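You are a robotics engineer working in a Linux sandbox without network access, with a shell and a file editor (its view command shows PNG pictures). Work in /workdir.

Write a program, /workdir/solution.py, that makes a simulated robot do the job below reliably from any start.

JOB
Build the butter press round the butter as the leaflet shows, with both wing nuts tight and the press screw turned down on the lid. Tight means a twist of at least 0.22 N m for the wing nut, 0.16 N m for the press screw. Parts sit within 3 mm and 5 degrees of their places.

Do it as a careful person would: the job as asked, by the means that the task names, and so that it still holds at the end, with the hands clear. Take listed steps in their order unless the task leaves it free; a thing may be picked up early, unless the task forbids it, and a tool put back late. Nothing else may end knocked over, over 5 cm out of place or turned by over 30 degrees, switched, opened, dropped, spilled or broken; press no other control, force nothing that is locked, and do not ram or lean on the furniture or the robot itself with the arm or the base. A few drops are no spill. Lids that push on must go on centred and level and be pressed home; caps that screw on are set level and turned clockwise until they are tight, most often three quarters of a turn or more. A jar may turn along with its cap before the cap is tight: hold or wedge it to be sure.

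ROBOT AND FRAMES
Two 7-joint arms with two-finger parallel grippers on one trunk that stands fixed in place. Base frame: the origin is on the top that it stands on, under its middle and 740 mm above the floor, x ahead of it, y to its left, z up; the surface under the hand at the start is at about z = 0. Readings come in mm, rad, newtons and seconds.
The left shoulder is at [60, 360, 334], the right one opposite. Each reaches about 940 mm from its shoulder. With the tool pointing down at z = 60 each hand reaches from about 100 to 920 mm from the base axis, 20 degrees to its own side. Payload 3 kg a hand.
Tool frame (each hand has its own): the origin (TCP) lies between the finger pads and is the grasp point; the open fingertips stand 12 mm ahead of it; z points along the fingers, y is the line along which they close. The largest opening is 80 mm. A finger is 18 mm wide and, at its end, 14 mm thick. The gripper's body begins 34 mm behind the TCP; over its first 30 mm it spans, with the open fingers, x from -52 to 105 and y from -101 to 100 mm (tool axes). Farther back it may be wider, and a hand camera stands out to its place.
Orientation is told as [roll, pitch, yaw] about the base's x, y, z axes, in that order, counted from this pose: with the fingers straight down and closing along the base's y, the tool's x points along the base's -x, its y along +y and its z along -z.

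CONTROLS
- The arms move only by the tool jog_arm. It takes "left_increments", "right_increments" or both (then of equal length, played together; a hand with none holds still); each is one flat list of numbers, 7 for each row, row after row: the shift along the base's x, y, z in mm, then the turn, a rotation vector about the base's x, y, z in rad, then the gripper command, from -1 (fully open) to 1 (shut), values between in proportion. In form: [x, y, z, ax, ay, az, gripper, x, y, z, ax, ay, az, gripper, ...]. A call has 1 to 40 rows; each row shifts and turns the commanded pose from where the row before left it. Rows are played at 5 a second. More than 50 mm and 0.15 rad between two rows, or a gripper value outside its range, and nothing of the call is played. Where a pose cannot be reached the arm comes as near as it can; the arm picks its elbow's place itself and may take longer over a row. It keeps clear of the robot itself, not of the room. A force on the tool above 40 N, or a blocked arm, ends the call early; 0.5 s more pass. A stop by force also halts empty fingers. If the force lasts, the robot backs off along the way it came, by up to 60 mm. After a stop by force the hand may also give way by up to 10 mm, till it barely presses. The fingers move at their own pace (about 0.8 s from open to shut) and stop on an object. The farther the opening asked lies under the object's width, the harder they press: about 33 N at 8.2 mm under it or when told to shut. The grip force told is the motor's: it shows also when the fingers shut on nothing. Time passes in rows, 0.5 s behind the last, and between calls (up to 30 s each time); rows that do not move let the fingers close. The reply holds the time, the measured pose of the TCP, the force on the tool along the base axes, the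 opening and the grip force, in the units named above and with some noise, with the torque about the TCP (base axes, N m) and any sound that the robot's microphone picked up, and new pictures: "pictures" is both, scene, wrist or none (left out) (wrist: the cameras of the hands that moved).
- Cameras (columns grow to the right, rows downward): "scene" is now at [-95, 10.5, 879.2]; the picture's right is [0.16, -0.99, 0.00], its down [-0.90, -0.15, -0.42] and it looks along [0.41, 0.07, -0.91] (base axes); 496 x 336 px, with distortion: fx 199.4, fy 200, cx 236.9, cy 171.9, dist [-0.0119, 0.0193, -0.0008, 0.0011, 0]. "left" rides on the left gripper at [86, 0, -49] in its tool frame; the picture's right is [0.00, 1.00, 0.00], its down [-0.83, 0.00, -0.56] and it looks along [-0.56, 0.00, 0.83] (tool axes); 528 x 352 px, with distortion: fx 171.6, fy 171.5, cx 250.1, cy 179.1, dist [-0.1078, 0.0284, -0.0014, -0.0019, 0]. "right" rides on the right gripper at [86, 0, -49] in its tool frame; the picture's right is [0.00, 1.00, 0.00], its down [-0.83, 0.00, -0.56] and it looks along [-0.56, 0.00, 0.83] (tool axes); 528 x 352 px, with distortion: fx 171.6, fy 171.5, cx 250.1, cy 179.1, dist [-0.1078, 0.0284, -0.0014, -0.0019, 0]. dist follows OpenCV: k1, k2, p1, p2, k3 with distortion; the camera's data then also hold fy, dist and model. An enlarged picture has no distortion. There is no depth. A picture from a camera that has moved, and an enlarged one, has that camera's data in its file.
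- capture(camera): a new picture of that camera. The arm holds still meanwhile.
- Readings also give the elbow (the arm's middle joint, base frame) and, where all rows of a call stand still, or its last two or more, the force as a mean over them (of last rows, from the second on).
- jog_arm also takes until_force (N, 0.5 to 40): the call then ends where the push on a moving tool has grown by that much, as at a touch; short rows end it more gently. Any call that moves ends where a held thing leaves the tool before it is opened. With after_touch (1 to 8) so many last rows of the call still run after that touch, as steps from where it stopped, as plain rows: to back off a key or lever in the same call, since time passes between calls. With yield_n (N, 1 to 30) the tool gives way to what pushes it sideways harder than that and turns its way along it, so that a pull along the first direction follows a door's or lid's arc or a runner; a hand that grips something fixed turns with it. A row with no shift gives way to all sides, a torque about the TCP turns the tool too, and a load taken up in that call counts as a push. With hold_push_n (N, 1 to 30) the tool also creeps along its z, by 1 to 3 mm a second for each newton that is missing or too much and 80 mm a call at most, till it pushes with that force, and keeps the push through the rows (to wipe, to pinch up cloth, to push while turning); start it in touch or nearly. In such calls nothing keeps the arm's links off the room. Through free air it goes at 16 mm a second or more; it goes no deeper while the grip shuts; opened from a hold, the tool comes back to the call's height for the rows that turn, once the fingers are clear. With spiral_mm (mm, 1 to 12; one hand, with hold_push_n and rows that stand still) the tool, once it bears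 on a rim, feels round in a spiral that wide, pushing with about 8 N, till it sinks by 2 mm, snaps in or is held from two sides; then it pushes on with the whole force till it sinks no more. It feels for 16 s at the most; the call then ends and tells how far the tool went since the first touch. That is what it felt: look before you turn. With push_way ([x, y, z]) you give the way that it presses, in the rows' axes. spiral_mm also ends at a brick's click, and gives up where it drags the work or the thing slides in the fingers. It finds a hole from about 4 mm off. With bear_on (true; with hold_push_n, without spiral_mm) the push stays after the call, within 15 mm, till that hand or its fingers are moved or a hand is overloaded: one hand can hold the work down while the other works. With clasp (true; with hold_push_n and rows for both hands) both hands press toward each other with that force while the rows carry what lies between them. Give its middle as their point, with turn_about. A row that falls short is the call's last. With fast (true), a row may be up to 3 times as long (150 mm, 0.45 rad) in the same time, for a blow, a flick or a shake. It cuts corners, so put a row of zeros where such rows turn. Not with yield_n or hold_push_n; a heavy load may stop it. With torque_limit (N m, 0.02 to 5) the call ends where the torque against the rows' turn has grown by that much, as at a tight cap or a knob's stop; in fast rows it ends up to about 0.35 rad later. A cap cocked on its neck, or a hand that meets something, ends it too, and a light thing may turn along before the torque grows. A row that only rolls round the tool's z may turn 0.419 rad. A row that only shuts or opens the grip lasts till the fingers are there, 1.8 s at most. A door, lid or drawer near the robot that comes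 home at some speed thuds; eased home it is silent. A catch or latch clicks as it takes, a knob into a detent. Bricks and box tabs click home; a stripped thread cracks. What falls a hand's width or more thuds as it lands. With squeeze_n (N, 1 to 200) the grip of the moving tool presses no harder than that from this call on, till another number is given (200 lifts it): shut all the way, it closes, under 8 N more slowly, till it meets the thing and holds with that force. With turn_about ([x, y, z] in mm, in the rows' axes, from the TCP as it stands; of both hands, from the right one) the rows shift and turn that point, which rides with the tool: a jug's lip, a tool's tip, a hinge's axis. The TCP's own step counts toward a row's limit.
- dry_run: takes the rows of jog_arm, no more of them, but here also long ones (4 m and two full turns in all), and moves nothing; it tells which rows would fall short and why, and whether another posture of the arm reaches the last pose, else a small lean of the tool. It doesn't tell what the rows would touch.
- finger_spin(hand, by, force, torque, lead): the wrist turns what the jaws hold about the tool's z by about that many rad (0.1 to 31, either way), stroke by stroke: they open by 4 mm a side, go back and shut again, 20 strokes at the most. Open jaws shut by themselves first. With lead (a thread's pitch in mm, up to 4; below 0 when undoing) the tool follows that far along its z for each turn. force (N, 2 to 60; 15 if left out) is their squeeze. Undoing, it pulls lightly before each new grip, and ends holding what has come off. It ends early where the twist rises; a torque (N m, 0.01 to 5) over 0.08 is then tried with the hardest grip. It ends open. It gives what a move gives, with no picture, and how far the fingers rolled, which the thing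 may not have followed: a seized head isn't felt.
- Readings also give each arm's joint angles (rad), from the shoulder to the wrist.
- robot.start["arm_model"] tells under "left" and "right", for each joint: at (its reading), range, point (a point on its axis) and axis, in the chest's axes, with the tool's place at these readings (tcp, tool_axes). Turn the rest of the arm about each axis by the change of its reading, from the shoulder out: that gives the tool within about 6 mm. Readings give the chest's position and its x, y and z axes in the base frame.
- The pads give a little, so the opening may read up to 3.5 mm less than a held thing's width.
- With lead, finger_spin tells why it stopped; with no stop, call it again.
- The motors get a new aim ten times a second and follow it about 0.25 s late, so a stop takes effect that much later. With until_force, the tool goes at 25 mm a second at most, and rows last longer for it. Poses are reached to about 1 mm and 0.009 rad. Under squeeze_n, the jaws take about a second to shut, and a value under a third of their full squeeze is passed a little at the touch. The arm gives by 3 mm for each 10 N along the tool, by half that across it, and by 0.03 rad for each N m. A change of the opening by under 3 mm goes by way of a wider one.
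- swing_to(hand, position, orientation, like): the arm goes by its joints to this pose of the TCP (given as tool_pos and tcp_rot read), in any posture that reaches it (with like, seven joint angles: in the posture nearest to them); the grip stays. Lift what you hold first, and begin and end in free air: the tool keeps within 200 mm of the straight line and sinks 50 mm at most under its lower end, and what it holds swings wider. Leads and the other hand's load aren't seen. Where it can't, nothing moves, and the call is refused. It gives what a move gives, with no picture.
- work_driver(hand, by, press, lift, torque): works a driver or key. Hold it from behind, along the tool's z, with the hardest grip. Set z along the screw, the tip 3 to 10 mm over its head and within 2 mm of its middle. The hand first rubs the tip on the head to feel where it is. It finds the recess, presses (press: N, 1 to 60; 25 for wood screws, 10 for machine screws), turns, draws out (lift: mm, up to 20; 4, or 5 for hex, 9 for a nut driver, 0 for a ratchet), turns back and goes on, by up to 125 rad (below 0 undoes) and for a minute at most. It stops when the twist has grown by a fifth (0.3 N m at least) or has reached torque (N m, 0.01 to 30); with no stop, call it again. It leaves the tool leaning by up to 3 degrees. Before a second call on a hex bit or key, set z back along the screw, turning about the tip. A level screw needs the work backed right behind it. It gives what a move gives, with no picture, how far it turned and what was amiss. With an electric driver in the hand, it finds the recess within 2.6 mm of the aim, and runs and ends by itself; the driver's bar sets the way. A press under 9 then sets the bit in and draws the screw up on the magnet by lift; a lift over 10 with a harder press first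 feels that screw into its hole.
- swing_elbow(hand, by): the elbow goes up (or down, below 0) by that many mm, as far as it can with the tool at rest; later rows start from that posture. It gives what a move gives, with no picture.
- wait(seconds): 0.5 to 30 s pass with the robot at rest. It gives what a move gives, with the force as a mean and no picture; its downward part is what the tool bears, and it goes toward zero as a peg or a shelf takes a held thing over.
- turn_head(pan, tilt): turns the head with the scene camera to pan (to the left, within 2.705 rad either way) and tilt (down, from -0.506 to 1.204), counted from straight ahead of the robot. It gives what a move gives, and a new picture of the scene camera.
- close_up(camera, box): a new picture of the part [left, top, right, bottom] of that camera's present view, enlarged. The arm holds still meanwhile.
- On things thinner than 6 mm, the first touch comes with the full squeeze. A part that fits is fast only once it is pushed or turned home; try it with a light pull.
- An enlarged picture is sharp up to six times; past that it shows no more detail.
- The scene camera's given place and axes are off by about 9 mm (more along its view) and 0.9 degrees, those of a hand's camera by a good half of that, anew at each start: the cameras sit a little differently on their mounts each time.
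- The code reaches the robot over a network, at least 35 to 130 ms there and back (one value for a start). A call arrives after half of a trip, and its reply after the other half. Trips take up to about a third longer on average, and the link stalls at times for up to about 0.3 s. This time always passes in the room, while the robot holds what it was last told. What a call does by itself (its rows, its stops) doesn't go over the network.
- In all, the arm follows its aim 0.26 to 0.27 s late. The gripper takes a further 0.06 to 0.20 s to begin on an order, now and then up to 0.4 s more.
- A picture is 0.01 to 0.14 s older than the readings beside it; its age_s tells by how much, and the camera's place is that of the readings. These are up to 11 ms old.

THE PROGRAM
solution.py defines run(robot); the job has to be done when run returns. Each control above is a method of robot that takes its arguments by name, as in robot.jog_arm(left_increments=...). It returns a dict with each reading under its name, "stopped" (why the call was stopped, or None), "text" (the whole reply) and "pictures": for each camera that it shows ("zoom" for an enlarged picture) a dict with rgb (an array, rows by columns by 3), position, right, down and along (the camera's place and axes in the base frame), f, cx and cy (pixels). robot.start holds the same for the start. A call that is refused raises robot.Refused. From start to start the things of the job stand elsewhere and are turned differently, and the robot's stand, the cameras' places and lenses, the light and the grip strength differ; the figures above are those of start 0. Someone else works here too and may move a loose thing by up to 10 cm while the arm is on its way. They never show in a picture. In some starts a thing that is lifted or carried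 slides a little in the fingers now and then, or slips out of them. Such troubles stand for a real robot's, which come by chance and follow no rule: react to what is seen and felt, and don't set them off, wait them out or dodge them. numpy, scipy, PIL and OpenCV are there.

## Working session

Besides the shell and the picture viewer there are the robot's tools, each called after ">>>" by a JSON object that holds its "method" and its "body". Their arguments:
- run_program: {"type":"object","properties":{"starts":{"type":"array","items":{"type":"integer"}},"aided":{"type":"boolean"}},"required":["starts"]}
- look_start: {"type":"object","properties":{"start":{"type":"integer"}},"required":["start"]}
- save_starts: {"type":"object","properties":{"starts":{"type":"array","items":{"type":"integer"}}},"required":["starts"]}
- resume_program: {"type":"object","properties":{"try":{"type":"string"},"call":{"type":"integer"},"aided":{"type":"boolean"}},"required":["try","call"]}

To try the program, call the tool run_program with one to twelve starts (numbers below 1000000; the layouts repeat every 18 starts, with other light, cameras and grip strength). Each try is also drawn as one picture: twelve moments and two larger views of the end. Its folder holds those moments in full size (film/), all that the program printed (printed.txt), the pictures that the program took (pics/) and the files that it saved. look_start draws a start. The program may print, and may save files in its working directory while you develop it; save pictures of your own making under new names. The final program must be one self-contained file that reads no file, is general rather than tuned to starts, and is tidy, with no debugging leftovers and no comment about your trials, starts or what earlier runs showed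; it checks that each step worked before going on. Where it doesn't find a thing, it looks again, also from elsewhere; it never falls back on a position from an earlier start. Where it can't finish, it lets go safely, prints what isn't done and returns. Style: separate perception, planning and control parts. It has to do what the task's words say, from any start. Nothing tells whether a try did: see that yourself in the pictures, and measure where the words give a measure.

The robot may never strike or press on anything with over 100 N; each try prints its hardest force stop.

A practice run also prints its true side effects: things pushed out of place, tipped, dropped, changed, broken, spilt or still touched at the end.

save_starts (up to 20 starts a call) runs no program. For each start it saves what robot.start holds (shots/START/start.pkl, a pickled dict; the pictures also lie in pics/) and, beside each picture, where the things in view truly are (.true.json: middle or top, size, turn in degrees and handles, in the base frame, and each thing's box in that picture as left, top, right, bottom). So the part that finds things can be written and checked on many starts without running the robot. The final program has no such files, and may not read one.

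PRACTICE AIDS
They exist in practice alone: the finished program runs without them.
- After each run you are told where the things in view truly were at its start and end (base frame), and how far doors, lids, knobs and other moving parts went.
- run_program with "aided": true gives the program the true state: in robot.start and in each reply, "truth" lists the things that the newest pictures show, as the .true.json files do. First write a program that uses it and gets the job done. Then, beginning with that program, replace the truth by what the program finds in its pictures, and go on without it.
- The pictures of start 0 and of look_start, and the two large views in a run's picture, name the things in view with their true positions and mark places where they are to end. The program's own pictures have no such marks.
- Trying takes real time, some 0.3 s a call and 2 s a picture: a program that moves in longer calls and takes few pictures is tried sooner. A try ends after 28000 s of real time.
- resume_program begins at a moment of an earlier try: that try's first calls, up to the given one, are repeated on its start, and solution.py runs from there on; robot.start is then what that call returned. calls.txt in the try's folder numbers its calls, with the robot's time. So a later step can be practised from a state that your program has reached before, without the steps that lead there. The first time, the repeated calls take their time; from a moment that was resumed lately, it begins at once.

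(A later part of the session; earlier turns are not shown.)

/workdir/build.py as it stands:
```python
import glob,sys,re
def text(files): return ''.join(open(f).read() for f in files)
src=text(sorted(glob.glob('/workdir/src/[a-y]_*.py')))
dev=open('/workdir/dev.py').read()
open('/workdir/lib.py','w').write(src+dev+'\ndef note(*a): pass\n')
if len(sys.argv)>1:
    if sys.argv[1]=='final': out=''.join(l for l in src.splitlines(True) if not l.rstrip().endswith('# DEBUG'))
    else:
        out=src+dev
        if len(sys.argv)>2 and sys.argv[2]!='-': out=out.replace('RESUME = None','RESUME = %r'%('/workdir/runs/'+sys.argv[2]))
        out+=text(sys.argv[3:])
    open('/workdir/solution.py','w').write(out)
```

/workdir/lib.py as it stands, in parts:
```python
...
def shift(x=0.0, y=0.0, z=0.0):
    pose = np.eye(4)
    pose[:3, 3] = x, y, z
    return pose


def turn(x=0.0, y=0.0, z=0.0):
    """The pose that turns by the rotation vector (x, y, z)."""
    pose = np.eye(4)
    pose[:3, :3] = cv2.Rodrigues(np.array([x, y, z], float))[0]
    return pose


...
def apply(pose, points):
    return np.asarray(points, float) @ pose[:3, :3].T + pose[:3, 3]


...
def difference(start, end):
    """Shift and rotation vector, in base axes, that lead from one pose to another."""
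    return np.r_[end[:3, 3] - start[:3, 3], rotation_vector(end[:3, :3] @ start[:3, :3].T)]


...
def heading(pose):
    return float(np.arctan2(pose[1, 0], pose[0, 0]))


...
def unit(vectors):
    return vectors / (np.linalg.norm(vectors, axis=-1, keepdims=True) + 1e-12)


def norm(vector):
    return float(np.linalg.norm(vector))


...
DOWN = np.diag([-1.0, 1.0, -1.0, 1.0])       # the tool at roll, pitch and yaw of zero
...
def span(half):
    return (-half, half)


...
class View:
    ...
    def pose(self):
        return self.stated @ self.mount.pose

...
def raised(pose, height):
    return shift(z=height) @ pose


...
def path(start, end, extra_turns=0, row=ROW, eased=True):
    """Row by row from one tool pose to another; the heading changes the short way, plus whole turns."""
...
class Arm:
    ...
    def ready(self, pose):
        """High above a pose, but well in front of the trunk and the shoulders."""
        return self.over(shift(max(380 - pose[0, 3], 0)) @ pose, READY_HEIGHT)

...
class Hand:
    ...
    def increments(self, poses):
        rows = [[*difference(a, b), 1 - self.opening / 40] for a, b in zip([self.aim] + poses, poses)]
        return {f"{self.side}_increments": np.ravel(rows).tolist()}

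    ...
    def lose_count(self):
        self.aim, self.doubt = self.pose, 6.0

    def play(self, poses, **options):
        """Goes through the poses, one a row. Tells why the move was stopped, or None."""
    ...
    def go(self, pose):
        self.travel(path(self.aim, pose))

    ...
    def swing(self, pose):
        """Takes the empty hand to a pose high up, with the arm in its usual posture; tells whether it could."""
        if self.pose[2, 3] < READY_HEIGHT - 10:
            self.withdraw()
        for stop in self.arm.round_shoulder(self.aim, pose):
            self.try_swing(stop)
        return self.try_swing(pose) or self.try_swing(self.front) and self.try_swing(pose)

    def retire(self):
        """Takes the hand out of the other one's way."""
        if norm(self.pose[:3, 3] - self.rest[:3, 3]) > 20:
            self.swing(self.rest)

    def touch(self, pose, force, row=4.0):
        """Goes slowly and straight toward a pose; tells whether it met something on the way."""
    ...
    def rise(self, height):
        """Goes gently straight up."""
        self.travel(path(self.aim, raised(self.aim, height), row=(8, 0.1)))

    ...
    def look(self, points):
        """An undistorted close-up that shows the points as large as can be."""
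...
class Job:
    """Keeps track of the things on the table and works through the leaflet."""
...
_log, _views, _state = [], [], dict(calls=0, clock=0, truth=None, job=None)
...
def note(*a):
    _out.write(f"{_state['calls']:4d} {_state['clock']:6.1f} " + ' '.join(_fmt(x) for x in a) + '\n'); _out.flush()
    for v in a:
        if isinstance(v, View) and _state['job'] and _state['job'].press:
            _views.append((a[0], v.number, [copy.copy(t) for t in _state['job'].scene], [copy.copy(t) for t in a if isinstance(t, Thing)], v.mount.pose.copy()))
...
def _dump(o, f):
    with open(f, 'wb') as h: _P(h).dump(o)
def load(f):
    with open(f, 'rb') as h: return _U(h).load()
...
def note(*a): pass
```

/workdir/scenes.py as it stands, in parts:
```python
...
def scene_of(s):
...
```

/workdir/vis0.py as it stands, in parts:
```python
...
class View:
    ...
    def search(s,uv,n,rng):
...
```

```bash
cd /workdir; for s in 120 122 123; do echo == $s; ./lg 027_start$s | grep -v -E "still 0\.[5-9]| off " | cut -c1-190 | head -40; done
```

```text
== 120
  23   48.8 calibrated [0.83 0.84 0.84 0.81 0.81 0.82] [[-3.4 -0.30 2.10](-0 4 1) [2.31 -3.7 -2.76](2 -4 -4)] <board [270.6 66.7 0.00] 75.6 err [-0.36 -0.29 0.00] -0.4 t0>
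  42  104.5 dry right hand would fall short: row 4, 5, 6, 7, 8, 12, 13, 14, 15 (row 4: the arm would meet the other arm; short by 7.0 mm and 0.0 rad; another posture of the arm reaches the l
  42  104.5   no plate right 20.6 [0.00 0.00 16.0] 0.00 0.67
  44  111.2 dry right hand would fall short: row 4, 5, 6, 7, 8, 9, 10, 11, 12, 13, 14, 15, 16 (row 4: the arm would meet the other arm; short by 45.0 mm and 0.0 rad; another posture of the a
  44  111.2   no plate right 20.7 [0.00 0.00 16.0] 0.00 0.42
  46  119.6 dry right hand would fall short: row 3, 4, 5, 6, 7, 8, 9, 10, 11, 12, 13, 14, 17, 18, 19, 20, 21, 22, 23, 24, 25, 26, 27, 28 (row 3: the arm would meet the other arm; short by 63
  46  119.6   no plate right 24.1 [30.0 -0.00 16.0] 0.00 0.20
  46  119.6 TROUBLE no hand can bring the plate to its place [[-60.7 879.6 420.2] [380.2 312.5 329.8]]
  58  146.9 refound butter None
  64  171.9 dry right hand would fall short: row 4, 5, 6, 12, 13, 14 (row 4: the arm would meet the other arm; short by 49.0 mm and 0.0 rad; another posture of the arm reaches the last pose)
  64  171.9   no plate right 20.3 [0.00 0.00 16.0] 0.00 0.67
  66  179.0 dry right hand would fall short: row 4, 5, 6, 7, 8, 9, 10, 11, 12, 13, 14, 15, 16 (row 4: the arm would meet the other arm; short by 39.0 mm and 0.0 rad; another posture of the a
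  66  179.0   no plate right 20.4 [0.00 0.00 16.0] 0.00 0.42
  68  187.7 dry right hand would fall short: row 3, 4, 5, 6, 7, 8, 9, 10, 11, 12, 13, 14, 17, 18, 19, 20, 21, 22, 23, 24, 25, 26, 27, 28 (row 3: the arm would meet the other arm; short by 63
  68  187.7   no plate right 23.7 [30.0 -0.00 16.0] 0.00 0.20
  68  187.7 TROUBLE no hand can bring the plate to its place [[-60.3 879.5 420.1] [379.7 312.5 329.8]]
  80  221.2 refound butter <butter [239.0 474.9 4.0] 107.7 err [-0.03 0.90 -0.50] 0.7 t0>
  86  245.2 dry right hand would fall short: row 5, 6, 7, 14, 15 (row 5: the arm would meet the other arm; short by 34.0 mm and 0.0 rad; another posture of the arm reaches the last pose)
  86  245.2   no plate right 19.0 [0.00 0.00 17.3] 0.15 0.74
  88  251.5 dry right hand would fall short: row 4, 5, 6, 7, 12, 13, 14, 15 (row 4: the arm would meet the other arm; short by 7.0 mm and 0.0 rad; another posture of the arm reaches the last
  88  251.5   no plate right 20.3 [0.00 0.00 16.0] 0.00 0.67
  90  258.1 dry right hand would fall short: row 4, 5, 6, 7, 8, 9, 10, 11, 12, 13, 14, 15, 16 (row 4: the arm would meet the other arm; short by 45.0 mm and 0.0 rad; another posture of the a
  90  258.1   no plate right 20.4 [0.00 0.00 16.0] 0.00 0.42
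  92  275.4 dry right hand would fall short: row 3, 4, 5, 6, 7, 8, 9, 10, 11, 12, 13, 14 (row 3: the arm would meet the other arm; short by 63.0 mm and 0.0 rad; another posture of the arm re
  92  275.4   no plate right 24.4 [30.0 -0.00 16.0] 0.00 0.17
  92  275.4 TROUBLE no hand can bring the plate to its place [[-60.4 880.1 420.1] [380.4 312.0 329.6]]
 110  322.3 dry right hand would fall short: row 4, 5, 6, 13 (row 4: the arm would meet the other arm; short by 30.0 mm and 0.0 rad; another posture of the arm reaches the last pose)
 110  322.3   no plate right 19.0 [0.00 0.00 17.3] 0.15 0.74
 112  326.8 dry right hand would fall short: row 4, 5, 6, 7, 11, 12, 13, 14 (row 4: the arm would meet the other arm; short by 50.0 mm and 0.0 rad; another posture of the arm reaches the las
 112  326.8   no plate right 20.1 [0.00 0.00 16.0] 0.00 0.67
 114  332.7 dry right hand would fall short: row 4, 5, 6, 7, 8, 9, 10, 11, 12, 13, 14, 15, 16 (row 4: the arm would meet the other arm; short by 39.0 mm and 0.0 rad; another posture of the a
 114  332.7   no plate right 20.2 [0.00 0.00 16.0] 0.00 0.42
 116  354.9 dry right hand would fall short: row 3, 4, 5, 6, 7, 8, 9, 10, 11, 12, 13, 14 (row 3: the arm would meet the other arm; short by 63.0 mm and 0.0 rad; another posture of the arm re
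 116  354.9   no plate right 24.6 [30.0 -0.00 16.0] 0.00 0.17
 116  354.9 TROUBLE no hand can bring the plate to its place [[-61.0 880.2 419.9] [380.1 312.5 329.6]]
 134  398.7 dry right hand would fall short: row 5, 6, 7, 14, 15 (row 5: the arm would meet the other arm; short by 35.0 mm and 0.0 rad; another posture of the arm reaches the last pose)
 134  398.7   no plate right 19.7 [0.00 0.00 17.3] 0.15 0.74
 136  402.6 dry right hand would fall short: row 4, 5, 6, 7, 8, 12, 13, 14, 15 (row 4: the arm would meet the other arm; short by 7.0 mm and 0.0 rad; another posture of the arm reaches the l
 136  402.6   no plate right 20.3 [0.00 0.00 16.0] 0.00 0.67
 138  407.9 dry right hand would fall short: row 4, 5, 6, 7, 8, 9, 10, 11, 12, 13, 14, 15, 16 (row 4: the arm would meet the other arm; short by 45.0 mm and 0.0 rad; another posture of the a
== 122
  24   52.3 calibrated [0.84 0.87 0.86 0.83 0.86 0.87] [[6.5 4.8 -6.0](6 -8 -5) [0.38 -0.89 2.89](5 1 6)] <board [300.9 49.8 0.00] 108.7 err [-0.10 -0.19 0.00] -0.3 t0>
  39   99.6 dry left hand would fall short: row 16, 17 (row 16: the arm would meet the robot's body; short by 6.0 mm and 0.0 rad; another posture of the arm reaches the last pose)
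  39   99.6   no plate left 10.7 [18.0 0.00 19.1] 0.85 0.10
  41  102.3 dry left hand would fall short: row 17, 18 (row 17: the arm would meet the robot's body; short by 14.0 mm and 0.0 rad; another posture of the arm reaches the last pose)
  41  102.3   no plate left 12.7 [18.0 0.00 19.3] 0.75 0.00
  41  102.3 TROUBLE no hand can bring the plate to its place [[379.9 295.5 330.3] [-58.6 -880.3 419.6]]
  59  161.3 dry left hand would fall short: row 16, 17 (row 16: the arm would meet the robot's body; short by 6.0 mm and 0.0 rad; another posture of the arm reaches the last pose)
  59  161.3   no plate left 10.9 [18.0 0.00 19.1] 0.85 0.10
  61  164.2 dry left hand would fall short: row 17, 18 (row 17: the arm would meet the robot's body; short by 14.0 mm and 0.0 rad; another posture of the arm reaches the last pose)
  61  164.2   no plate left 12.8 [18.0 0.00 19.3] 0.75 0.00
  61  164.2 TROUBLE no hand can bring the plate to its place [[379.8 296.2 330.5] [-59.4 -879.7 420.0]]
  79  219.6 dry left hand would fall short: row 16, 17 (row 16: the arm would meet the robot's body; short by 6.0 mm and 0.0 rad; another posture of the arm reaches the last pose)
  79  219.6   no plate left 10.7 [18.0 0.00 19.1] 0.85 0.10
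  81  223.5 dry left hand would fall short: row 17, 18 (row 17: the arm would meet the robot's body; short by 14.0 mm and 0.0 rad; another posture of the arm reaches the last pose)
  81  223.5   no plate left 12.7 [18.0 0.00 19.3] 0.75 0.00
  81  223.5 TROUBLE no hand can bring the plate to its place [[380.2 295.7 330.2] [-60.1 -879.9 420.4]]
  99  286.7 dry left hand would fall short: row 16, 17 (row 16: the arm would meet the robot's body; short by 6.0 mm and 0.0 rad; another posture of the arm reaches the last pose)
  99  286.7   no plate left 10.6 [18.0 0.00 19.1] 0.85 0.10
 101  289.6 dry left hand would fall short: row 17, 18 (row 17: the arm would meet the robot's body; short by 14.0 mm and 0.0 rad; another posture of the arm reaches the last pose)
 101  289.6   no plate left 12.7 [18.0 0.00 19.3] 0.75 0.00
 101  289.6 TROUBLE no hand can bring the plate to its place [[380.3 296.7 329.7] [-59.1 -880.1 419.7]]
 119  344.3 dry left hand would fall short: row 16, 17 (row 16: the arm would meet the robot's body; short by 6.0 mm and 0.0 rad; another posture of the arm reaches the last pose)
 119  344.3   no plate left 10.8 [18.0 0.00 19.1] 0.85 0.10
 121  347.8 dry left hand would fall short: row 17, 18 (row 17: the arm would meet the robot's body; short by 14.0 mm and 0.0 rad; another posture of the arm reaches the last pose)
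 121  347.8   no plate left 12.8 [18.0 0.00 19.3] 0.75 0.00
 121  347.8 TROUBLE no hand can bring the plate to its place [[380.7 296.2 330.2] [-61.4 -879.7 420.2]]
<run_path>.Trouble: it was tried too often

 121  347.8 END 651.7 164.2
== 123
  24   52.6 calibrated [0.82 0.81 0.85 0.81 0.78 0.82] [[-0.46 -3.7 -2.69](-1 -7 2) [2.29 2.09 -8.6](-0 -3 -0)] <board [294.0 45.2 -0.00] 92.1 err [-0.01 0.24 -0.00] 0.1 t0>
  39  100.8 plan plate left carry 9.2 [-18.0 0.00 19.1] 0.85 0.15 [532.0 492.0]
  41  104.4 close look 0.97 [0.06 -1.40] <plate [193.2 298.1 0.00] 112.3 err [0.20 -0.92 0.00] 0.3 t0> v41
  44  109.8 gripped 52.7 [-0.46 0.53 -0.04]
  47  126.9 stop stopped in row 29 (left hand): the arm was blocked (hand on something outside); the commanded pose is now the measured one [541.2 500.0 118.3] [-0.30 0.50 -0.70] [-0.02 -0.0
  47  126.9 TROUBLE the hand met something on its way [[541.2 500.0 118.3] [-59.8 -879.4 419.5]]
  52  146.4 set down [-0.46 -0.24 1.09](5 0 -1)
  72  181.7   still 0.39 <plate [193.5 299.2 0.00] 110.7 err [-2.49 -4.8 0.00] 12.7 t0>
  72  181.7 refound plate <plate [200.4 304.7 -0.00] 97.8 err [4.4 0.70 -0.00] -0.2 t0>
  74  209.7 plan plate left carry 11.2 [-36.0 0.00 19.1] 0.85 0.16 [532.0 492.0]
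  76  213.3 close look 0.93 [-4.1 -1.42] <plate [196.3 303.3 0.00] 97.8 err [0.28 -0.72 0.00] -0.2 t0> v76
  77  215.3 stop stopped in row 3 (left hand): the force on the tool passed its limit at 40 N (the readings are from after the stop); the commanded pose is now the measured one [203.6 267.8 
  77  215.3 TROUBLE the hand met something on its way [[203.6 267.8 64.2] [-61.2 -879.6 420.1]]
 102  292.5 dry right hand would fall short: row 5, 6, 7, 8, 9, 10, 11, 12, 13 (row 5: the arm would meet the other arm; short by 3.0 mm and 0.0 rad; another posture of the arm reaches the l
 102  292.5   no plate right 15.1 [-30.0 0.00 16.0] 0.00 0.84
 104  316.2 dry right hand would fall short: row 5, 6, 7, 8, 9, 10, 11, 12, 13, 14, 15, 16 (row 5: the arm would meet the other arm; short by 33.0 mm and 0.0 rad; another posture of the arm 
 104  316.2   no plate right 20.9 [-30.0 0.00 17.3] 0.15 0.90
 106  321.8 dry right hand would fall short: row 5, 6, 7, 8, 9, 10, 11 (row 5: the arm would meet the other arm; short by 6.0 mm and 0.0 rad; another posture of the arm reaches the last pose
 106  321.8   no plate right 21.7 [-30.0 0.00 16.0] 0.00 0.80
 106  321.8 TROUBLE no hand can bring the plate to its place [[-60.4 879.6 420.0] [379.4 274.9 330.5]]
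 124  389.5 dry right hand would fall short: row 5, 6, 7, 8, 9, 10, 11, 12, 13 (row 5: the arm would meet the other arm; short by 5.0 mm and 0.0 rad; another posture of the arm reaches the l
 124  389.5   no plate right 15.1 [-30.0 0.00 16.0] 0.00 0.84
 126  408.7 dry right hand would fall short: row 5, 6, 7, 8, 9, 10, 11, 12, 13, 14, 15, 16 (row 5: the arm would meet the other arm; short by 33.0 mm and 0.0 rad; another posture of the arm 
 126  408.7   no plate right 20.8 [-30.0 0.00 17.3] 0.15 0.90
 128  414.1 dry right hand would fall short: row 5, 6, 7, 8, 9, 10, 11 (row 5: the arm would meet the other arm; short by 6.0 mm and 0.0 rad; another posture of the arm reaches the last pose
 128  414.1   no plate right 21.7 [-30.0 0.00 16.0] 0.00 0.80
 128  414.1 TROUBLE no hand can bring the plate to its place [[-60.8 879.3 419.8] [379.7 274.6 330.2]]
 142  459.9 plan plate left carry 7.9 [-36.0 0.00 19.3] 0.75 0.12 [532.0 492.0]
 143  463.5 stop stopped in row 15 (left hand): the force on the tool passed its limit at 40 N (the readings are from after the stop); the commanded pose is now the measured one [221.4 253.0
 143  463.5 TROUBLE the hand met something on its way [[221.4 253.0 96.0] [-59.8 -879.2 420.0]]
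<run_path>.Trouble: it was tried too often

 145  466.4 END 798.8 196.6
```

```bash
cd /workdir; ls shots | head -30; ls shots/12 shots/12/pics 2>/dev/null; cat scenes.py | head -60; cat t2.py; cat allplan; cat vv.py
```

```text
0
1
10
11
12
13
14
15
16
17
2
3
4
5
6
7
8
9
shots/12:
pics
start.pkl

shots/12/pics:
000_left.json
000_left.png
000_left.true.json
000_right.json
000_right.png
000_right.true.json
000_scene.json
000_scene.png
000_scene.true.json
from t3 import *
def scene_of(s):
    T=truth_scene(s); th=truth_things(T); N=lambda n:[t for t in th if t.name==n]
    for t in th:
        if t.name=='side': pass
    a,b=N('side'); mid=(a.pose[:3,3]+b.pose[:3,3])/2
    if not N('rack'): th.append(Thing('rack',KINDS['rack'].shape,shift(*mid[:2])@turn(z=heading(a.pose)),KINDS['rack']))
    e=min(N('end'),key=lambda t:t.pose[1,3])
    if not N('block'): th.append(Thing('block',KINDS['block'].shape,shift(*e.pose[:2,3])@turn(z=heading(e.pose)),KINDS['block']))
    th.append(Thing('dish',DISH,N('butter')[0].pose))
    L=[t for t in T if t['name']=='leaflet'] or [dict(centre=[638,70],yaw=-90)]
    th.append(Thing('leaflet',Shape().solid((0,60),span(212),(0,300)),shift(*L[0]['centre'][:2])@turn(z=np.radians(L[0]['yaw']+90))@shift(-97.5)@turn(y=LEAFLET_LEAN)))
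    old=pickle.load(open('/workdir/tmp/scene3.pkl','rb'))[0]
    th+=[t for t in old if not t.kind and t.name!='dish' and t.pose[1,3]<-430 and not(t.pose[0,3]<140 and t.pose[1,3]>-440)]
    th.sort(key=lambda t:t.name!='board')
    return th+[TRUNK]
class H:
    def __init__(s,side,st):
        s.side=side; s.arm=Arm(st['arm_model'][side],np.array(st['chest position'])); s.sign=1 if side=='left' else -1

def hands_of(s):
    st=pickle.load(open(f'/workdir/shots/{s}/start.pkl','rb')); return [H(h,st) for h in('left','right')]
from scenes import *
import sys
np.set_printoptions(precision=0,suppress=True,linewidth=200)
def show(tag,p,t0):
    print(f'  {tag} {p.part.name} {p.part.pose[:2,3]}->{p.goal[:2,3]} {p.hand.side[0]} c{p.cost:.1f} off{np.hypot(*p.grasp[:2,3]):.0f} tilt{lean(p.grasp):.2f} sk{abs(np.arcsin(p.grasp[0,1])) if p.part.name=='plate' else 0:.2f} w{p.grip.width} room{p.route.room:.2f} n{len(p.route.poses)} {time.time()-t0:.0f}s',flush=True)
for s in map(int,sys.argv[1:]):
    scene=scene_of(s); hands=hands_of(s); B=scene[0]; print('start',s); T0=time.time()
    for n,step in STEPS.items():
        if n=='butter':
            bs=STEPS['crossbar']; bar=[t for t in scene if t.name=='crossbar'][0]; goals=bs.goals(B,bs.seats); later=[Thing('mould',MOULD,B.pose)]
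            for _ in range(3):
                t0=time.time()
                if next(plan_fittings(bs,[bar],goals,hands,scene+later,EASY),None): break
                p=next(plan_detours(bs,bar,goals,hands,scene,later),None) or (None if _ else next(plan_detours(bs,bar,goals,hands,scene),None))
                if not p: print('  NO PARK'); break
                show('rake' if p.grip.rakes else 'CARRY',p,t0); bar.pose=p.goal
        seats=list(step.seats); tries=0
        while seats:
            t0=time.time(); parts=[t for t in scene if t.name==n]; goals=step.goals(B,seats)
            p=next(plan_fittings(step,parts,goals,hands,scene,FAIR),None)
            if not p and tries<3:
                tries+=1
                q=next((q for x in parts for q in plan_detours(step,x,goals,hands,scene)),None)
                if q: show('rake' if q.grip.rakes else 'CARRY',q,t0); q.part.pose=q.goal; continue
            p=p or next(plan_fittings(step,parts,goals,hands,scene,DESPERATE),None)
            if not p: print('  NONE',n,[t.pose[:2,3] for t in parts],int(time.time()-t0)); part,goal=parts[0],goals[0]
            else:
                part,goal=p.part,p.goal
                if p.cost>7 or time.time()-t0>8: show('fit',p,t0)
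            scene.remove(part); B.shape=B.shape.joined(part.shape,inverse(B.pose)@goal)
            seats.pop(int(np.argmin([norm((B.pose@x-goal)[:3,3]) for x in seats])))
    print('  total',int(time.time()-T0))
#!/bin/bash
cd /workdir; python build.py; export OMP_NUM_THREADS=1
a=("$@"); [ $# = 0 ] && a=($(seq 0 17)); h=$(( (${#a[@]}+1)/2 ))
(timeout 570 python t2.py ${a[@]:0:$h} > tmp/o1.txt 2>&1 & timeout 570 python t2.py ${a[@]:$h} > tmp/o2.txt 2>&1; wait); cat tmp/o1.txt tmp/o2.txt | sed 's/\. / /g; s/\.\]/]/g; s/\[ /[/g; s/ tilt0.00//; s/ sk0.00//; s/ off0//; s/ n[0-9]* / /; s/ w[0-9]* / /' | awk '/^start/{printf "\n%s:",$2;next}{printf " |%s",$0}' | sed 's/  */ /g'
from dv import *
import sys,glob
def views_of(run):
    d=sorted(glob.glob(f'/workdir/runs/{run}*'))[0]; return load(d+'/views.pkl')
def mk(shots,n,mount=None):
    s=shots[n]; m=Thing('m',None,s['mount'] if mount is None else mount)
    return View(s['pic'],m,[Thing('f',visible_hand(s['width']),s['pose'])])
if __name__=='__main__':
    shots,views=views_of(sys.argv[1]); ims=[]
    for a in sys.argv[2:]:
        n=int(a.rstrip('r')); rec=[v for v in views if v[1]==n]
        v=mk(shots,n,rec[-1][4] if rec else None)
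        if a.endswith('r') or not rec: ims.append(cv2.resize(np.ascontiguousarray(((shots[n]['pic']['rgb'][...,::-1]/255.)**.7*255).astype(np.uint8)),None,fx=1.5,fy=1.5,interpolation=cv2.INTER_CUBIC)); continue
        scene=rec[-1][2]; th=[t for t in scene if any(np.allclose(t.pose,x.pose) for x in rec[-1][3])]
        v.image=(v.image/255)**.7*255
        ims.append(draw(v,th,scene,1.5))
    mont(ims,'tmp/a.png',2 if len(ims)>1 else 1)
```

View /workdir/runs/027_start123/film.png

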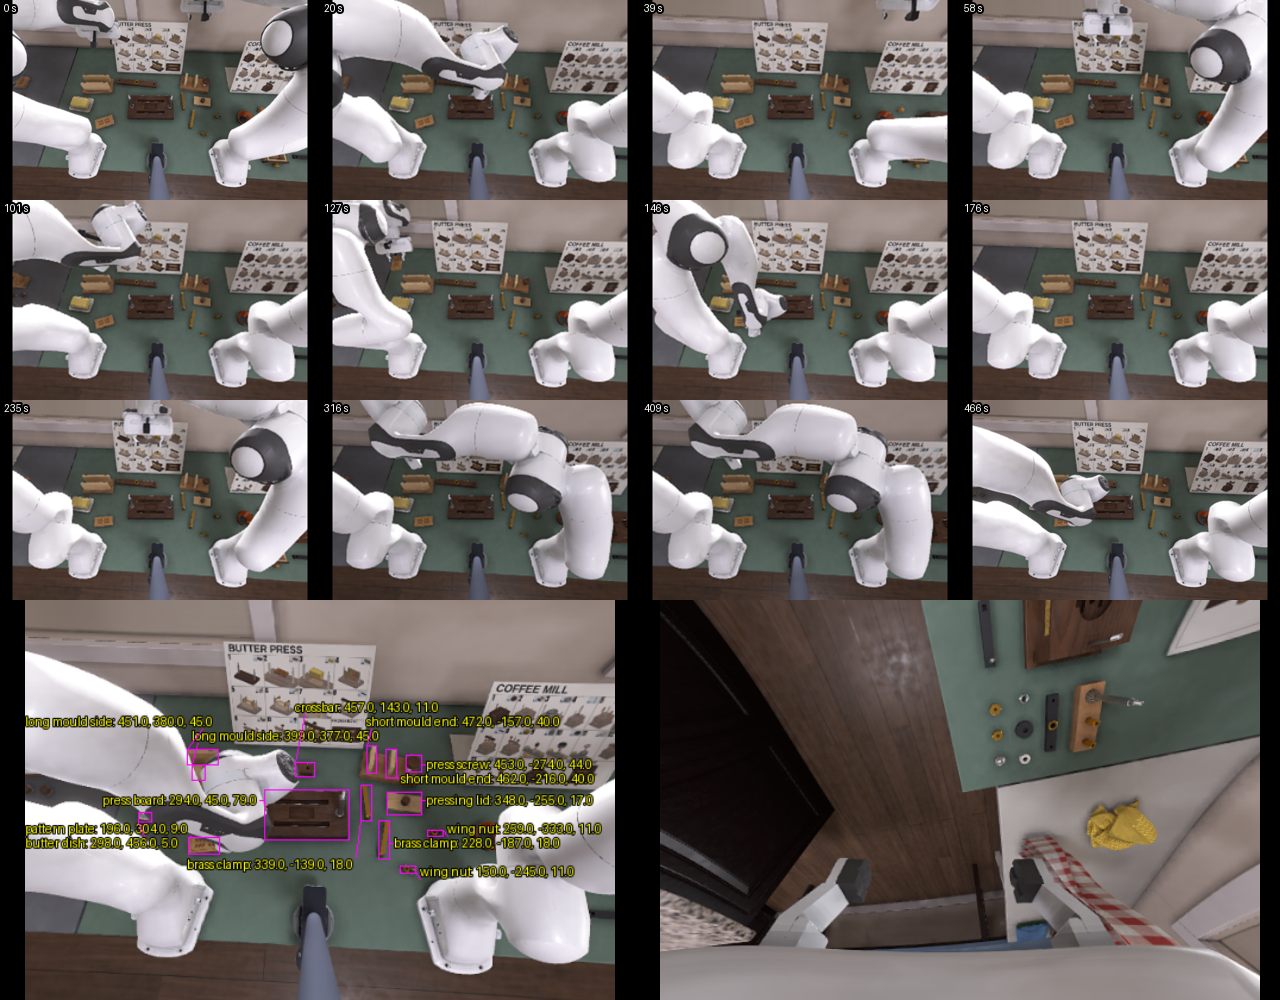

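```bash
cd /workdir; cat > t13.py <<'E'
from scenes import *
np.set_printoptions(precision=0,suppress=True,linewidth=200)
for s in range(18):
    sc=scene_of(s); N=lambda n:[t for t in sc if t.name==n][0]
    p,b,B=N('plate'),N('butter'),N('board')
    f=lambda t:'(%4.0f,%4.0f,%4.0f)'%(*t.pose[:2,3],np.degrees(heading(t.pose))%180)
    print(s,'plate',f(p),'d %.0f'%norm(p.pose[:2,3]-[60,360]),'butter',f(b),'d %.0f'%norm(b.pose[:2,3]-[60,360]),'board',f(B),'rack',f(N('rack')),'bar',f(N('crossbar')))
E
python t13.py
```

```text
0 plate ( 258, 298,  98) d 207 butter ( 237, 472,  63) d 209 board ( 291,  64,  80) rack ( 434, 320,  80) bar ( 463,  74,  99)
1 plate ( 327, 257,  70) d 286 butter ( 295, 459,  96) d 255 board ( 292,  46,  98) rack ( 445, 393,  85) bar ( 496,  72,  90)
2 plate ( 270, 290,  82) d 221 butter ( 241, 462, 114) d 208 board ( 278,  52,  91) rack ( 440, 372,  81) bar ( 432, 101, 112)
3 plate ( 196, 185,  89) d 222 butter ( 276, 466,  94) d 241 board ( 322,  84,  88) rack ( 441, 376,  69) bar ( 493,  60,  89)
4 plate ( 203, 275, 120) d 166 butter ( 276, 444,  70) d 232 board ( 317,  53,  76) rack ( 454, 349,  73) bar ( 469,  56,  98)
5 plate ( 319, 280,  88) d 271 butter ( 275, 438,  53) d 229 board ( 309,  49, 105) rack ( 453, 376, 101) bar ( 462,  98,  97)
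6 plate ( 275, 315,  68) d 220 butter ( 280, 465,  81) d 244 board ( 309,  47,  77) rack ( 430, 389,  84) bar ( 462,  57,  85)
7 plate ( 157, 219,  54) d 171 butter ( 230, 475,  82) d 205 board ( 338,  33,  90) rack ( 444, 377, 116) bar ( 475,  35,  86)
8 plate ( 160, 188,  83) d 199 butter ( 320, 437, 111) d 271 board ( 328,  73,  86) rack ( 463, 347,  94) bar ( 476,  -2, 103)
9 plate ( 269, 327,  64) d 212 butter ( 255, 477,  68) d 227 board ( 328,  64,  96) rack ( 458, 398, 119) bar ( 477,  -3,  82)
10 plate ( 155, 179, 102) d 204 butter ( 289, 459,  64) d 249 board ( 315,  60,  82) rack ( 450, 358,  98) bar ( 473,   9,  84)
11 plate ( 162, 231,  69) d 164 butter ( 245, 459, 103) d 210 board ( 312,  38,  92) rack ( 452, 379, 108) bar ( 464, 110,  88)
12 plate ( 215, 288,  52) d 171 butter ( 239, 474, 107) d 212 board ( 271,  67,  76) rack ( 437, 329,  70) bar ( 455,  80,  79)
13 plate ( 162, 211,  75) d 181 butter ( 275, 442,  80) d 230 board ( 342,  79,  88) rack ( 457, 393,  80) bar ( 492,  35,  83)
14 plate ( 179, 279,  65) d 144 butter ( 258, 458,  68) d 221 board ( 301,  50, 109) rack ( 426, 419,  78) bar ( 470, -11,  93)
15 plate ( 193, 299, 112) d 146 butter ( 298, 456,  84) d 257 board ( 294,  45,  92) rack ( 425, 379,  93) bar ( 457, 143,  86)
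16 plate ( 242, 287,  80) d 196 butter ( 243, 478,  59) d 218 board ( 283,  49, 115) rack ( 413, 317,  86) bar ( 456,  20,  91)
17 plate ( 194, 291, 113) d 151 butter ( 263, 479,  67) d 235 board ( 334,  89,  90) rack ( 418, 344,  95) bar ( 442, 110,  90)
```

```bash
cd /workdir; cat > x8.py <<'E'

import re
def work(self):
    L, R = self.left, self.right
    for h in self.hands: h.go(h.front)
    out = []
    S = np.array([60, 360, 0.])
    for theta, rad, zz in (1.8, 533, 420), (2.5, 380, 480), (2.8, 380, 480):
        L.rest = shift(*S) @ turn(z=theta) @ shift(rad, 0, zz) @ DOWN
        L.retire(); note('rest', L.pose[:3, 3], L.joints)
        for yaw in (np.pi / 2, -np.pi / 2, np.pi / 2 - .5):
            R.swing(shift(380, 200, 330) @ turn(z=yaw) @ DOWN); note('ready', R.joints)
            for tilt in (0, 0.3, 0.6) if yaw < 0 else (0, -0.3):
                for ang in (-0.6, -1.0):
                    res = []
                    for z in (20, 60, 100, 150, 200, 260):
                        rs = np.arange(300, 60, -10)
                        poses = [shift(*S) @ shift(r * np.cos(ang), r * np.sin(ang), z) @ turn(z=yaw) @ turn(y=tilt) @ DOWN for r in rs]
                        text = R.robot.dry_run(**R.increments(poses))['text']
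                        m = re.search(r"\(row (\d+): ([^;]*); short by ([\d.]+)", text)
                        k = int(m.group(1)) - 1 if m else len(rs) - 1
                        r = rs[k] + (float(m.group(3)) if m else 0)
                        res.append(f"{r:.0f}" + ('' if m and 'other arm' in m.group(2) else '?'))
                        out.append((theta, L.joints.copy(), poses[k], float(m.group(3)) if m else 0, m.group(2) if m else ''))
                    note('th', theta, 'yaw', yaw, 'tilt', tilt, 'z-axis', poses[0][:3, 2], 'x', poses[0][:2, 0], 'ang', ang, ' '.join(res))
    _dump(out, 'out.pkl')
Job.work = work
E
python build.py dev - x8.py
```

```text
(no output)
```

>>> {"method": "run_program", "body": {"starts": [14], "aided": true}}

```text
start 14: the program ran to its end; ended at 86 s after 267 calls; force stops 0; side effects: none; picture: runs/028_start14/film.png
truly, at the start (base frame, mm): press board middle [301.0, 50.0, 79.0], turned -71.0 degrees; pattern plate middle [179.0, 279.0, 9.0], turned -115.0 degrees; butter block middle [258.0, 458.0, 24.0], turned -112.0 degrees; long mould side middle [401.0, 424.0, 45.0], turned -102.0 degrees; short mould end middle [463.0, -210.0, 40.0], turned -87.0 degrees; brass clamp middle [298.0, -132.0, 18.0], turned -99.0 degrees; long mould side middle [452.0, 413.0, 45.0], turned -102.0 degrees; short mould end middle [466.0, -270.0, 40.0], turned -87.0 degrees; brass clamp middle [256.0, -190.0, 18.0], turned -86.0 degrees; pressing lid middle [326.0, -280.0, 17.0], turned -90.0 degrees; crossbar middle [470.0, -11.0, 11.0], turned -87.0 degrees; wing nut middle [196.0, -140.0, 11.0], turned -113.0 degrees; wing nut middle [167.0, -223.0, 11.0], turned -54.0 degrees; press screw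 middle [469.0, -328.0, 44.0], turned -87.0 degrees; leaflet middle [619.0, 70.0, 133.0], turned -87.0 degrees; grooved block middle [426.0, 419.0, 9.0], turned -102.0 degrees
truly, at the end (base frame, mm): press board middle [301.0, 50.0, 79.0], turned -71.0 degrees; pattern plate middle [179.0, 279.0, 9.0], turned -115.0 degrees; butter block middle [258.0, 458.0, 24.0], turned -112.0 degrees; long mould side middle [401.0, 424.0, 45.0], turned -102.0 degrees; short mould end middle [463.0, -210.0, 40.0], turned -87.0 degrees; brass clamp middle [298.0, -132.0, 18.0], turned -99.0 degrees; long mould side middle [452.0, 413.0, 45.0], turned -102.0 degrees; short mould end middle [466.0, -270.0, 40.0], turned -87.0 degrees; brass clamp middle [256.0, -190.0, 18.0], turned -86.0 degrees; pressing lid middle [326.0, -280.0, 17.0], turned -90.0 degrees; crossbar middle [470.0, -11.0, 11.0], turned -87.0 degrees; wing nut middle [196.0, -140.0, 11.0], turned -113.0 degrees; wing nut middle [167.0, -223.0, 11.0], turned -54.0 degrees; press screw middle [469.0, -328.0, 44.0], turned -87.0 degrees; leaflet middle [619.0, 70.0, 133.0], turned -87.0 degrees; grooved block middle [426.0, 419.0, 9.0], turned -102.0 degrees
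```

```bash
cd /workdir; ./lg 028 | cut -c12-170
```

```text
 rest [-61.2 877.9 420.2] [-1.72 -0.10 -0.07 1.96 -0.01 1.28 0.00]
 ready [1.02 0.30 0.03 1.68 -0.01 1.17 -0.52]
 th 1.80 yaw 1.57 tilt 0 z-axis [0.00 0.00 -1.00] x [-0.00 -1.00] ang -0.60 187? 188? 188? 164 164 172
 th 1.80 yaw 1.57 tilt 0 z-axis [0.00 0.00 -1.00] x [-0.00 -1.00] ang -1.00 157? 156? 156? 131 132 141
 th 1.80 yaw 1.57 tilt -0.30 z-axis [0.00 0.30 -0.96] x [-0.00 -0.96] ang -0.60 172? 172? 172? 155? 126 151
 th 1.80 yaw 1.57 tilt -0.30 z-axis [0.00 0.30 -0.96] x [-0.00 -0.96] ang -1.00 143? 145? 137? 137? 101 121
 ready [0.93 0.30 0.13 1.68 -0.04 1.17 -3.6]
 th 1.80 yaw -1.57 tilt 0 z-axis [0.00 0.00 -1.00] x [-0.00 1.00] ang -0.60 190? 191? 189? 164 172 194
 th 1.80 yaw -1.57 tilt 0 z-axis [0.00 0.00 -1.00] x [-0.00 1.00] ang -1.00 191? 191? 183? 138 140 198
 th 1.80 yaw -1.57 tilt 0.30 z-axis [-0.00 0.30 -0.96] x [-0.00 0.96] ang -0.60 174? 174? 174? 155? 167 189
 th 1.80 yaw -1.57 tilt 0.30 z-axis [-0.00 0.30 -0.96] x [-0.00 0.96] ang -1.00 176? 174? 137 137? 154 177
 th 1.80 yaw -1.57 tilt 0.60 z-axis [-0.00 0.56 -0.83] x [-0.00 0.83] ang -0.60 159? 158? 159? 157? 161 169
 th 1.80 yaw -1.57 tilt 0.60 z-axis [-0.00 0.56 -0.83] x [-0.00 0.83] ang -1.00 154? 138? 138? 138? 134 140
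 ready [1.07 0.30 -0.02 1.68 0.01 1.17 -0.03]
 th 1.80 yaw 1.07 tilt 0 z-axis [0.00 0.00 -1.00] x [-0.48 -0.88] ang -0.60 209? 209? 207? 169 192 211
 th 1.80 yaw 1.07 tilt 0 z-axis [0.00 0.00 -1.00] x [-0.48 -0.88] ang -1.00 194? 193? 194? 160 155 156
 th 1.80 yaw 1.07 tilt -0.30 z-axis [0.14 0.26 -0.96] x [-0.46 -0.84] ang -0.60 205? 205? 205? 166 154 189
 th 1.80 yaw 1.07 tilt -0.30 z-axis [0.14 0.26 -0.96] x [-0.46 -0.84] ang -1.00 180? 180? 181? 157? 145 147
 rest [-244.9 587.7 480.0] [-2.42 -0.56 -0.06 2.24 -0.03 1.46 0.03]
 ready [1.01 0.30 0.04 1.68 -0.01 1.17 -0.51]
 th 2.50 yaw 1.57 tilt 0 z-axis [0.00 0.00 -1.00] x [-0.00 -1.00] ang -0.60 187? 188? 188? 175 202 222
 th 2.50 yaw 1.57 tilt 0 z-axis [0.00 0.00 -1.00] x [-0.00 -1.00] ang -1.00 157? 156? 156? 161 188 213
 th 2.50 yaw 1.57 tilt -0.30 z-axis [0.00 0.30 -0.96] x [-0.00 -0.96] ang -0.60 172? 172? 172? 155? 145 168
 th 2.50 yaw 1.57 tilt -0.30 z-axis [0.00 0.30 -0.96] x [-0.00 -0.96] ang -1.00 143? 145? 137? 137? 135 152
 ready [0.92 0.30 0.14 1.68 -0.04 1.17 -3.6]
 th 2.50 yaw -1.57 tilt 0 z-axis [0.00 0.00 -1.00] x [-0.00 1.00] ang -0.60 190? 191? 189? 175 202 222
 th 2.50 yaw -1.57 tilt 0 z-axis [0.00 0.00 -1.00] x [-0.00 1.00] ang -1.00 191? 191? 183? 161 188 213
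 th 2.50 yaw -1.57 tilt 0.30 z-axis [-0.00 0.30 -0.96] x [-0.00 0.96] ang -0.60 174? 174? 174? 155? 145 169
 th 2.50 yaw -1.57 tilt 0.30 z-axis [-0.00 0.30 -0.96] x [-0.00 0.96] ang -1.00 176? 174? 137 137? 141 154
 th 2.50 yaw -1.57 tilt 0.60 z-axis [-0.00 0.56 -0.83] x [-0.00 0.83] ang -0.60 159? 158? 159? 157? 134 144
 th 2.50 yaw -1.57 tilt 0.60 z-axis [-0.00 0.56 -0.83] x [-0.00 0.83] ang -1.00 154? 138? 138? 138? 118 140
 ready [1.07 0.30 -0.02 1.68 0.01 1.17 -0.02]
 th 2.50 yaw 1.07 tilt 0 z-axis [0.00 0.00 -1.00] x [-0.48 -0.88] ang -0.60 209? 209? 207? 175 202 222
 th 2.50 yaw 1.07 tilt 0 z-axis [0.00 0.00 -1.00] x [-0.48 -0.88] ang -1.00 194? 193? 194? 176 188 213
 th 2.50 yaw 1.07 tilt -0.30 z-axis [0.14 0.26 -0.96] x [-0.46 -0.84] ang -0.60 205? 205? 205? 175 171 194
 th 2.50 yaw 1.07 tilt -0.30 z-axis [0.14 0.26 -0.96] x [-0.46 -0.84] ang -1.00 180? 180? 181? 165 175 182
 rest [-298.2 488.0 479.8] [-2.72 -0.56 -0.07 2.24 -0.03 1.46 0.04]
 ready [1.01 0.30 0.05 1.68 -0.02 1.17 -0.51]
 th 2.80 yaw 1.57 tilt 0 z-axis [0.00 0.00 -1.00] x [-0.00 -1.00] ang -0.60 187? 188? 188? 171 196 219
 th 2.80 yaw 1.57 tilt 0 z-axis [0.00 0.00 -1.00] x [-0.00 -1.00] ang -1.00 157? 156? 156? 156 181 186
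 th 2.80 yaw 1.57 tilt -0.30 z-axis [0.00 0.30 -0.96] x [-0.00 -0.96] ang -0.60 172? 172? 172? 155 159 172
 th 2.80 yaw 1.57 tilt -0.30 z-axis [0.00 0.30 -0.96] x [-0.00 -0.96] ang -1.00 143? 145? 137? 137? 154 172
 ready [0.98 0.30 0.08 1.68 -0.02 1.16 -3.6]
 th 2.80 yaw -1.57 tilt 0 z-axis [0.00 0.00 -1.00] x [-0.00 1.00] ang -0.60 190? 191? 189? 171 196 219
 th 2.80 yaw -1.57 tilt 0 z-axis [0.00 0.00 -1.00] x [-0.00 1.00] ang -1.00 191? 191? 183? 180 191 188
 th 2.80 yaw -1.57 tilt 0.30 z-axis [-0.00 0.30 -0.96] x [-0.00 0.96] ang -0.60 174? 174? 174? 155 159 172
 th 2.80 yaw -1.57 tilt 0.30 z-axis [-0.00 0.30 -0.96] x [-0.00 0.96] ang -1.00 176? 174? 142 148 161 174
 th 2.80 yaw -1.57 tilt 0.60 z-axis [-0.00 0.56 -0.83] x [-0.00 0.83] ang -0.60 159? 158? 159? 157? 145 166
 th 2.80 yaw -1.57 tilt 0.60 z-axis [-0.00 0.56 -0.83] x [-0.00 0.83] ang -1.00 154? 138? 138? 138? 133 160
 ready [1.04 0.29 0.01 1.68 -0.00 1.16 -0.02]
 th 2.80 yaw 1.07 tilt 0 z-axis [0.00 0.00 -1.00] x [-0.48 -0.88] ang -0.60 209? 209? 207? 182 196 219
 th 2.80 yaw 1.07 tilt 0 z-axis [0.00 0.00 -1.00] x [-0.48 -0.88] ang -1.00 194? 193? 194? 188 208 208
 th 2.80 yaw 1.07 tilt -0.30 z-axis [0.14 0.26 -0.96] x [-0.46 -0.84] ang -0.60 205? 205? 205? 182 184 183
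 th 2.80 yaw 1.07 tilt -0.30 z-axis [0.14 0.26 -0.96] x [-0.46 -0.84] ang -1.00 180? 180? 181? 169 195 204
 END 246.5 3.9
```

```bash
cd /workdir; cat > x9.py <<'E'

def truth(hand, name):
    hand.look([apply(hand.pose, [a, b, 20]) for a in span(60) for b in span(60)])
    t = [t for t in _state['truth'] if t['name'] == name][0]
    return np.array(t['centre']), t['yaw']
def work(self):
    L, R = self.left, self.right
    for h in self.hands: h.go(h.front)
    L.retire()
    P = shift(179, 279, 0) @ turn(z=np.radians(65))
    tool = P @ shift(0, -14, 18 + 12) @ turn(z=np.pi / 2) @ DOWN
    note('x axis', tool[:3, 0])
    R.swing(R.arm.ready(tool)); R.opening = 40
    R.go(shift(60, -30, 100) @ tool); R.go(raised(tool, 15))
    note('at', R.pose[:3, 3], truth(R, 'pattern plate'))
    for N, way in (2, -12), (4, -12), (8, -12), (15, -12), (4, 12), (8, 12):
        R.touch(raised(R.aim, -25), 1.5, row=1.5)
        note('touch', R.pose[:3, 3], R.force)
        R.play([R.aim] * 4, hold_push_n=N); R.lose_count(); note('pressed', R.pose[:3, 3], R.force)
        a = R.pose; before = truth(R, 'pattern plate')
        R.play(path(R.aim, shift(*way * P[:3, 1]) @ R.aim, row=(2, .1), eased=False), hold_push_n=N); R.lose_count()
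        after = truth(R, 'pattern plate')
        note('dragged', N, difference(a, R.pose), R.force, 'plate', after[0] - before[0], after[1] - before[1])
        R.rise(10)
Job.work = work
E
python build.py dev - x9.py
```

```text
(no output)
```

>>> {"method": "run_program", "body": {"starts": [14], "aided": true}}

```text
start 14: the program ran to its end; ended at 70 s after 50 calls; force stops 0; side effects: none; picture: runs/029_start14/film.png
truly, at the start (base frame, mm): press board middle [301.0, 50.0, 79.0], turned -71.0 degrees; pattern plate middle [179.0, 279.0, 9.0], turned -115.0 degrees; butter block middle [258.0, 458.0, 24.0], turned -112.0 degrees; long mould side middle [401.0, 424.0, 45.0], turned -102.0 degrees; short mould end middle [463.0, -210.0, 40.0], turned -87.0 degrees; brass clamp middle [298.0, -132.0, 18.0], turned -99.0 degrees; long mould side middle [452.0, 413.0, 45.0], turned -102.0 degrees; short mould end middle [466.0, -270.0, 40.0], turned -87.0 degrees; brass clamp middle [256.0, -190.0, 18.0], turned -86.0 degrees; pressing lid middle [326.0, -280.0, 17.0], turned -90.0 degrees; crossbar middle [470.0, -11.0, 11.0], turned -87.0 degrees; wing nut middle [196.0, -140.0, 11.0], turned -113.0 degrees; wing nut middle [167.0, -223.0, 11.0], turned -54.0 degrees; press screw middle [469.0, -328.0, 44.0], turned -87.0 degrees; leaflet middle [619.0, 70.0, 133.0], turned -87.0 degrees; grooved block middle [426.0, 419.0, 9.0], turned -102.0 degrees
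truly, at the end (base frame, mm): press board middle [301.0, 50.0, 79.0], turned -71.0 degrees; pattern plate middle [199.0, 272.0, 9.0], turned -116.0 degrees; butter block middle [258.0, 458.0, 24.0], turned -112.0 degrees; long mould side middle [401.0, 424.0, 45.0], turned -102.0 degrees; long mould side middle [452.0, 413.0, 45.0], turned -102.0 degrees; crossbar middle [470.0, -11.0, 11.0], turned -87.0 degrees; wing nut middle [196.0, -140.0, 11.0], turned -113.0 degrees; wing nut middle [167.0, -223.0, 11.0], turned -54.0 degrees; butter dish middle [258.0, 458.0, 5.0], turned -112.0 degrees; grooved block middle [426.0, 419.0, 9.0], turned -102.0 degrees; leaflet middle [619.0, 70.0, 133.0], turned -87.0 degrees
```

```bash
cd /workdir; ./lg 029 | cut -c1-200
```

```text
   4   11.3 x axis [0.91 -0.42 0.00]
   8   19.2 at [192.1 273.3 45.6] [[179.0 279.0 9.0] -115.0]
   9   22.3 touch [192.9 272.7 30.4] [-0.60 0.90 0.50]
  10   23.8 pressed [193.1 273.0 30.3] [0.20 0.00 2.50]
  13   26.0 dragged 2 [10.4 -4.7 -0.10](0 0 0) [-1.40 1.60 2.40] plate [10.0 -4.0 0.00] 0.00
  16   30.8 touch [203.2 268.7 30.3] [0.30 -1.00 0.20]
  17   32.3 pressed [203.3 269.0 30.2] [-0.20 -0.90 4.0]
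  20   34.4 dragged 4 [10.5 -4.5 -0.20](0 1 0) [-1.80 -0.20 4.7] plate [10.0 -5.0 0.00] 0.00
  23   39.1 touch [215.0 264.2 30.4] [0.10 -0.10 0.20]
  24   40.6 pressed [215.2 264.6 30.2] [1.30 -2.70 8.4]
  27   42.8 dragged 8 [10.4 -4.0 0.10](0 1 0) [-1.10 -0.30 7.6] plate [11.0 -4.0 0.00] 0.00
  28   44.2 off [0.90 -1.80 -4.7](-0 -1 -0) 6.0 [1.23 0.73 0.09 1.83 -0.10 0.59 -1.33]
  30   47.6 touch [225.2 260.6 30.4] [1.00 -0.70 0.90]
  31   49.0 pressed [225.5 261.9 30.3] [0.00 -3.6 13.3]
  34   51.2 dragged 15 [8.0 -2.40 -0.40](5 5 -2) [-5.3 3.9 16.8] plate [8.0 -2.00 0.00] 0.00
  35   52.6 off [2.90 -3.3 -7.9](-3 -4 -1) 6.0 [1.20 0.73 0.09 1.83 -0.11 0.58 -1.34]
  37   55.9 touch [234.0 258.8 30.4] [-0.60 -0.20 1.40]
  38   57.3 pressed [234.0 258.9 30.3] [-0.80 -2.10 5.2]
  41   59.5 dragged 4 [-10.2 4.7 -0.10](-1 -2 0) [1.20 -0.50 4.9] plate [-10.0 5.0 0.00] 0.00
  44   64.2 touch [223.4 264.7 30.4] [-0.30 0.80 0.40]
  45   65.7 pressed [223.5 264.8 30.3] [-0.80 -1.70 7.9]
  48   67.9 dragged 8 [-10.3 4.9 0.00](-1 -2 3) [2.80 0.00 7.5] plate [-10.0 5.0 0.00] 0.00
  49   69.2 off [-1.10 -0.90 -4.8](2 1 -3) 6.0 [1.23 0.74 0.11 1.80 -0.13 0.60 -1.29]
  50   70.3 END 80.7 1.34
```

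```bash
cd /workdir; cat > t14.py <<'E'
from lib import *
out=load('runs/028_start14/out.pkl')
O=np.array([(105,0,-50),(-52,0,-60)]+[(x,y,z) for x,z in((-22,-34),(22,-34),(-32,-100),(32,-100)) for y in(-101,-50,50,101)])
import collections
R=collections.defaultdict(list)
for th,q,pose,short,why in out:
    if th!=1.8: continue
    d=unit((pose[:3,3]-[60,360,0])*[1,1,0]); p=shift(*short*d)@pose
    pts=apply(p,O); g=np.linalg.norm(pts[:,:2]-[60,360],axis=1); k=g.argmin()
    R[int(round(pose[2,3]))].append('%.0f%s(%.0f@%.0f)'%(g[k],'' if 'other' in why else 'b',pts[k,2],np.degrees(np.arctan2(pts[k,1]-360,pts[k,0]-60))))
for z in R: print(z,' '.join(R[z]))
print({o[4] for o in out})
E
python t14.py
```

```text
20 91b(120@-54) 101b(120@-99) 95b(59@-65) 112b(59@-102) 94b(120@-53) 117b(70@-28) 97b(59@-64) 114b(99@-33) 96b(60@-72) 109b(121@-41) 107b(54@-28) 92b(120@-70) 103b(59@-34) 94b(59@-82)
60 92b(160@-54) 101b(160@-100) 95b(99@-65) 113b(99@-102) 95b(160@-53) 117b(110@-28) 97b(99@-64) 112b(139@-33) 95b(100@-72) 94b(161@-38) 107b(94@-28) 91b(160@-70) 103b(99@-34) 94b(99@-82)
100 92b(200@-54) 101b(200@-100) 95b(139@-65) 107b(139@-77) 93b(200@-54) 110b(150@-26) 97b(139@-64) 80(179@-22) 96b(140@-72) 94b(201@-38) 105b(134@-28) 92b(200@-70) 103b(139@-34) 95b(139@-81)
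150 70(250@-60) 81(250@-75) 81b(189@-71) 107b(189@-77) 70(250@-60) 75(200@-8) 81b(189@-71) 80b(229@-22) 94b(190@-72) 94b(251@-38) 67(184@-24) 60(250@-77) 64(189@-34) 74b(189@-89)
200 70(300@-60) 82(300@-75) 60(239@-87) 74(239@-86) 77(300@-58) 77(250@-10) 91(239@-66) 94(279@-28) 97(240@-71) 91(301@-37) 90(234@-27) 55(300@-79) 52(239@-33) 64(239@-94)
260 77(360@-58) 90(360@-106) 78(299@-72) 92(299@-80) 98(360@-53) 123(310@-30) 110(299@-60) 115(339@-34) 104(300@-68) 96(361@-38) 109(294@-28) 56(360@-79) 87(299@-34) 66(299@-93)
{'the arm would meet the other arm', "the arm would meet the robot's body"}
```

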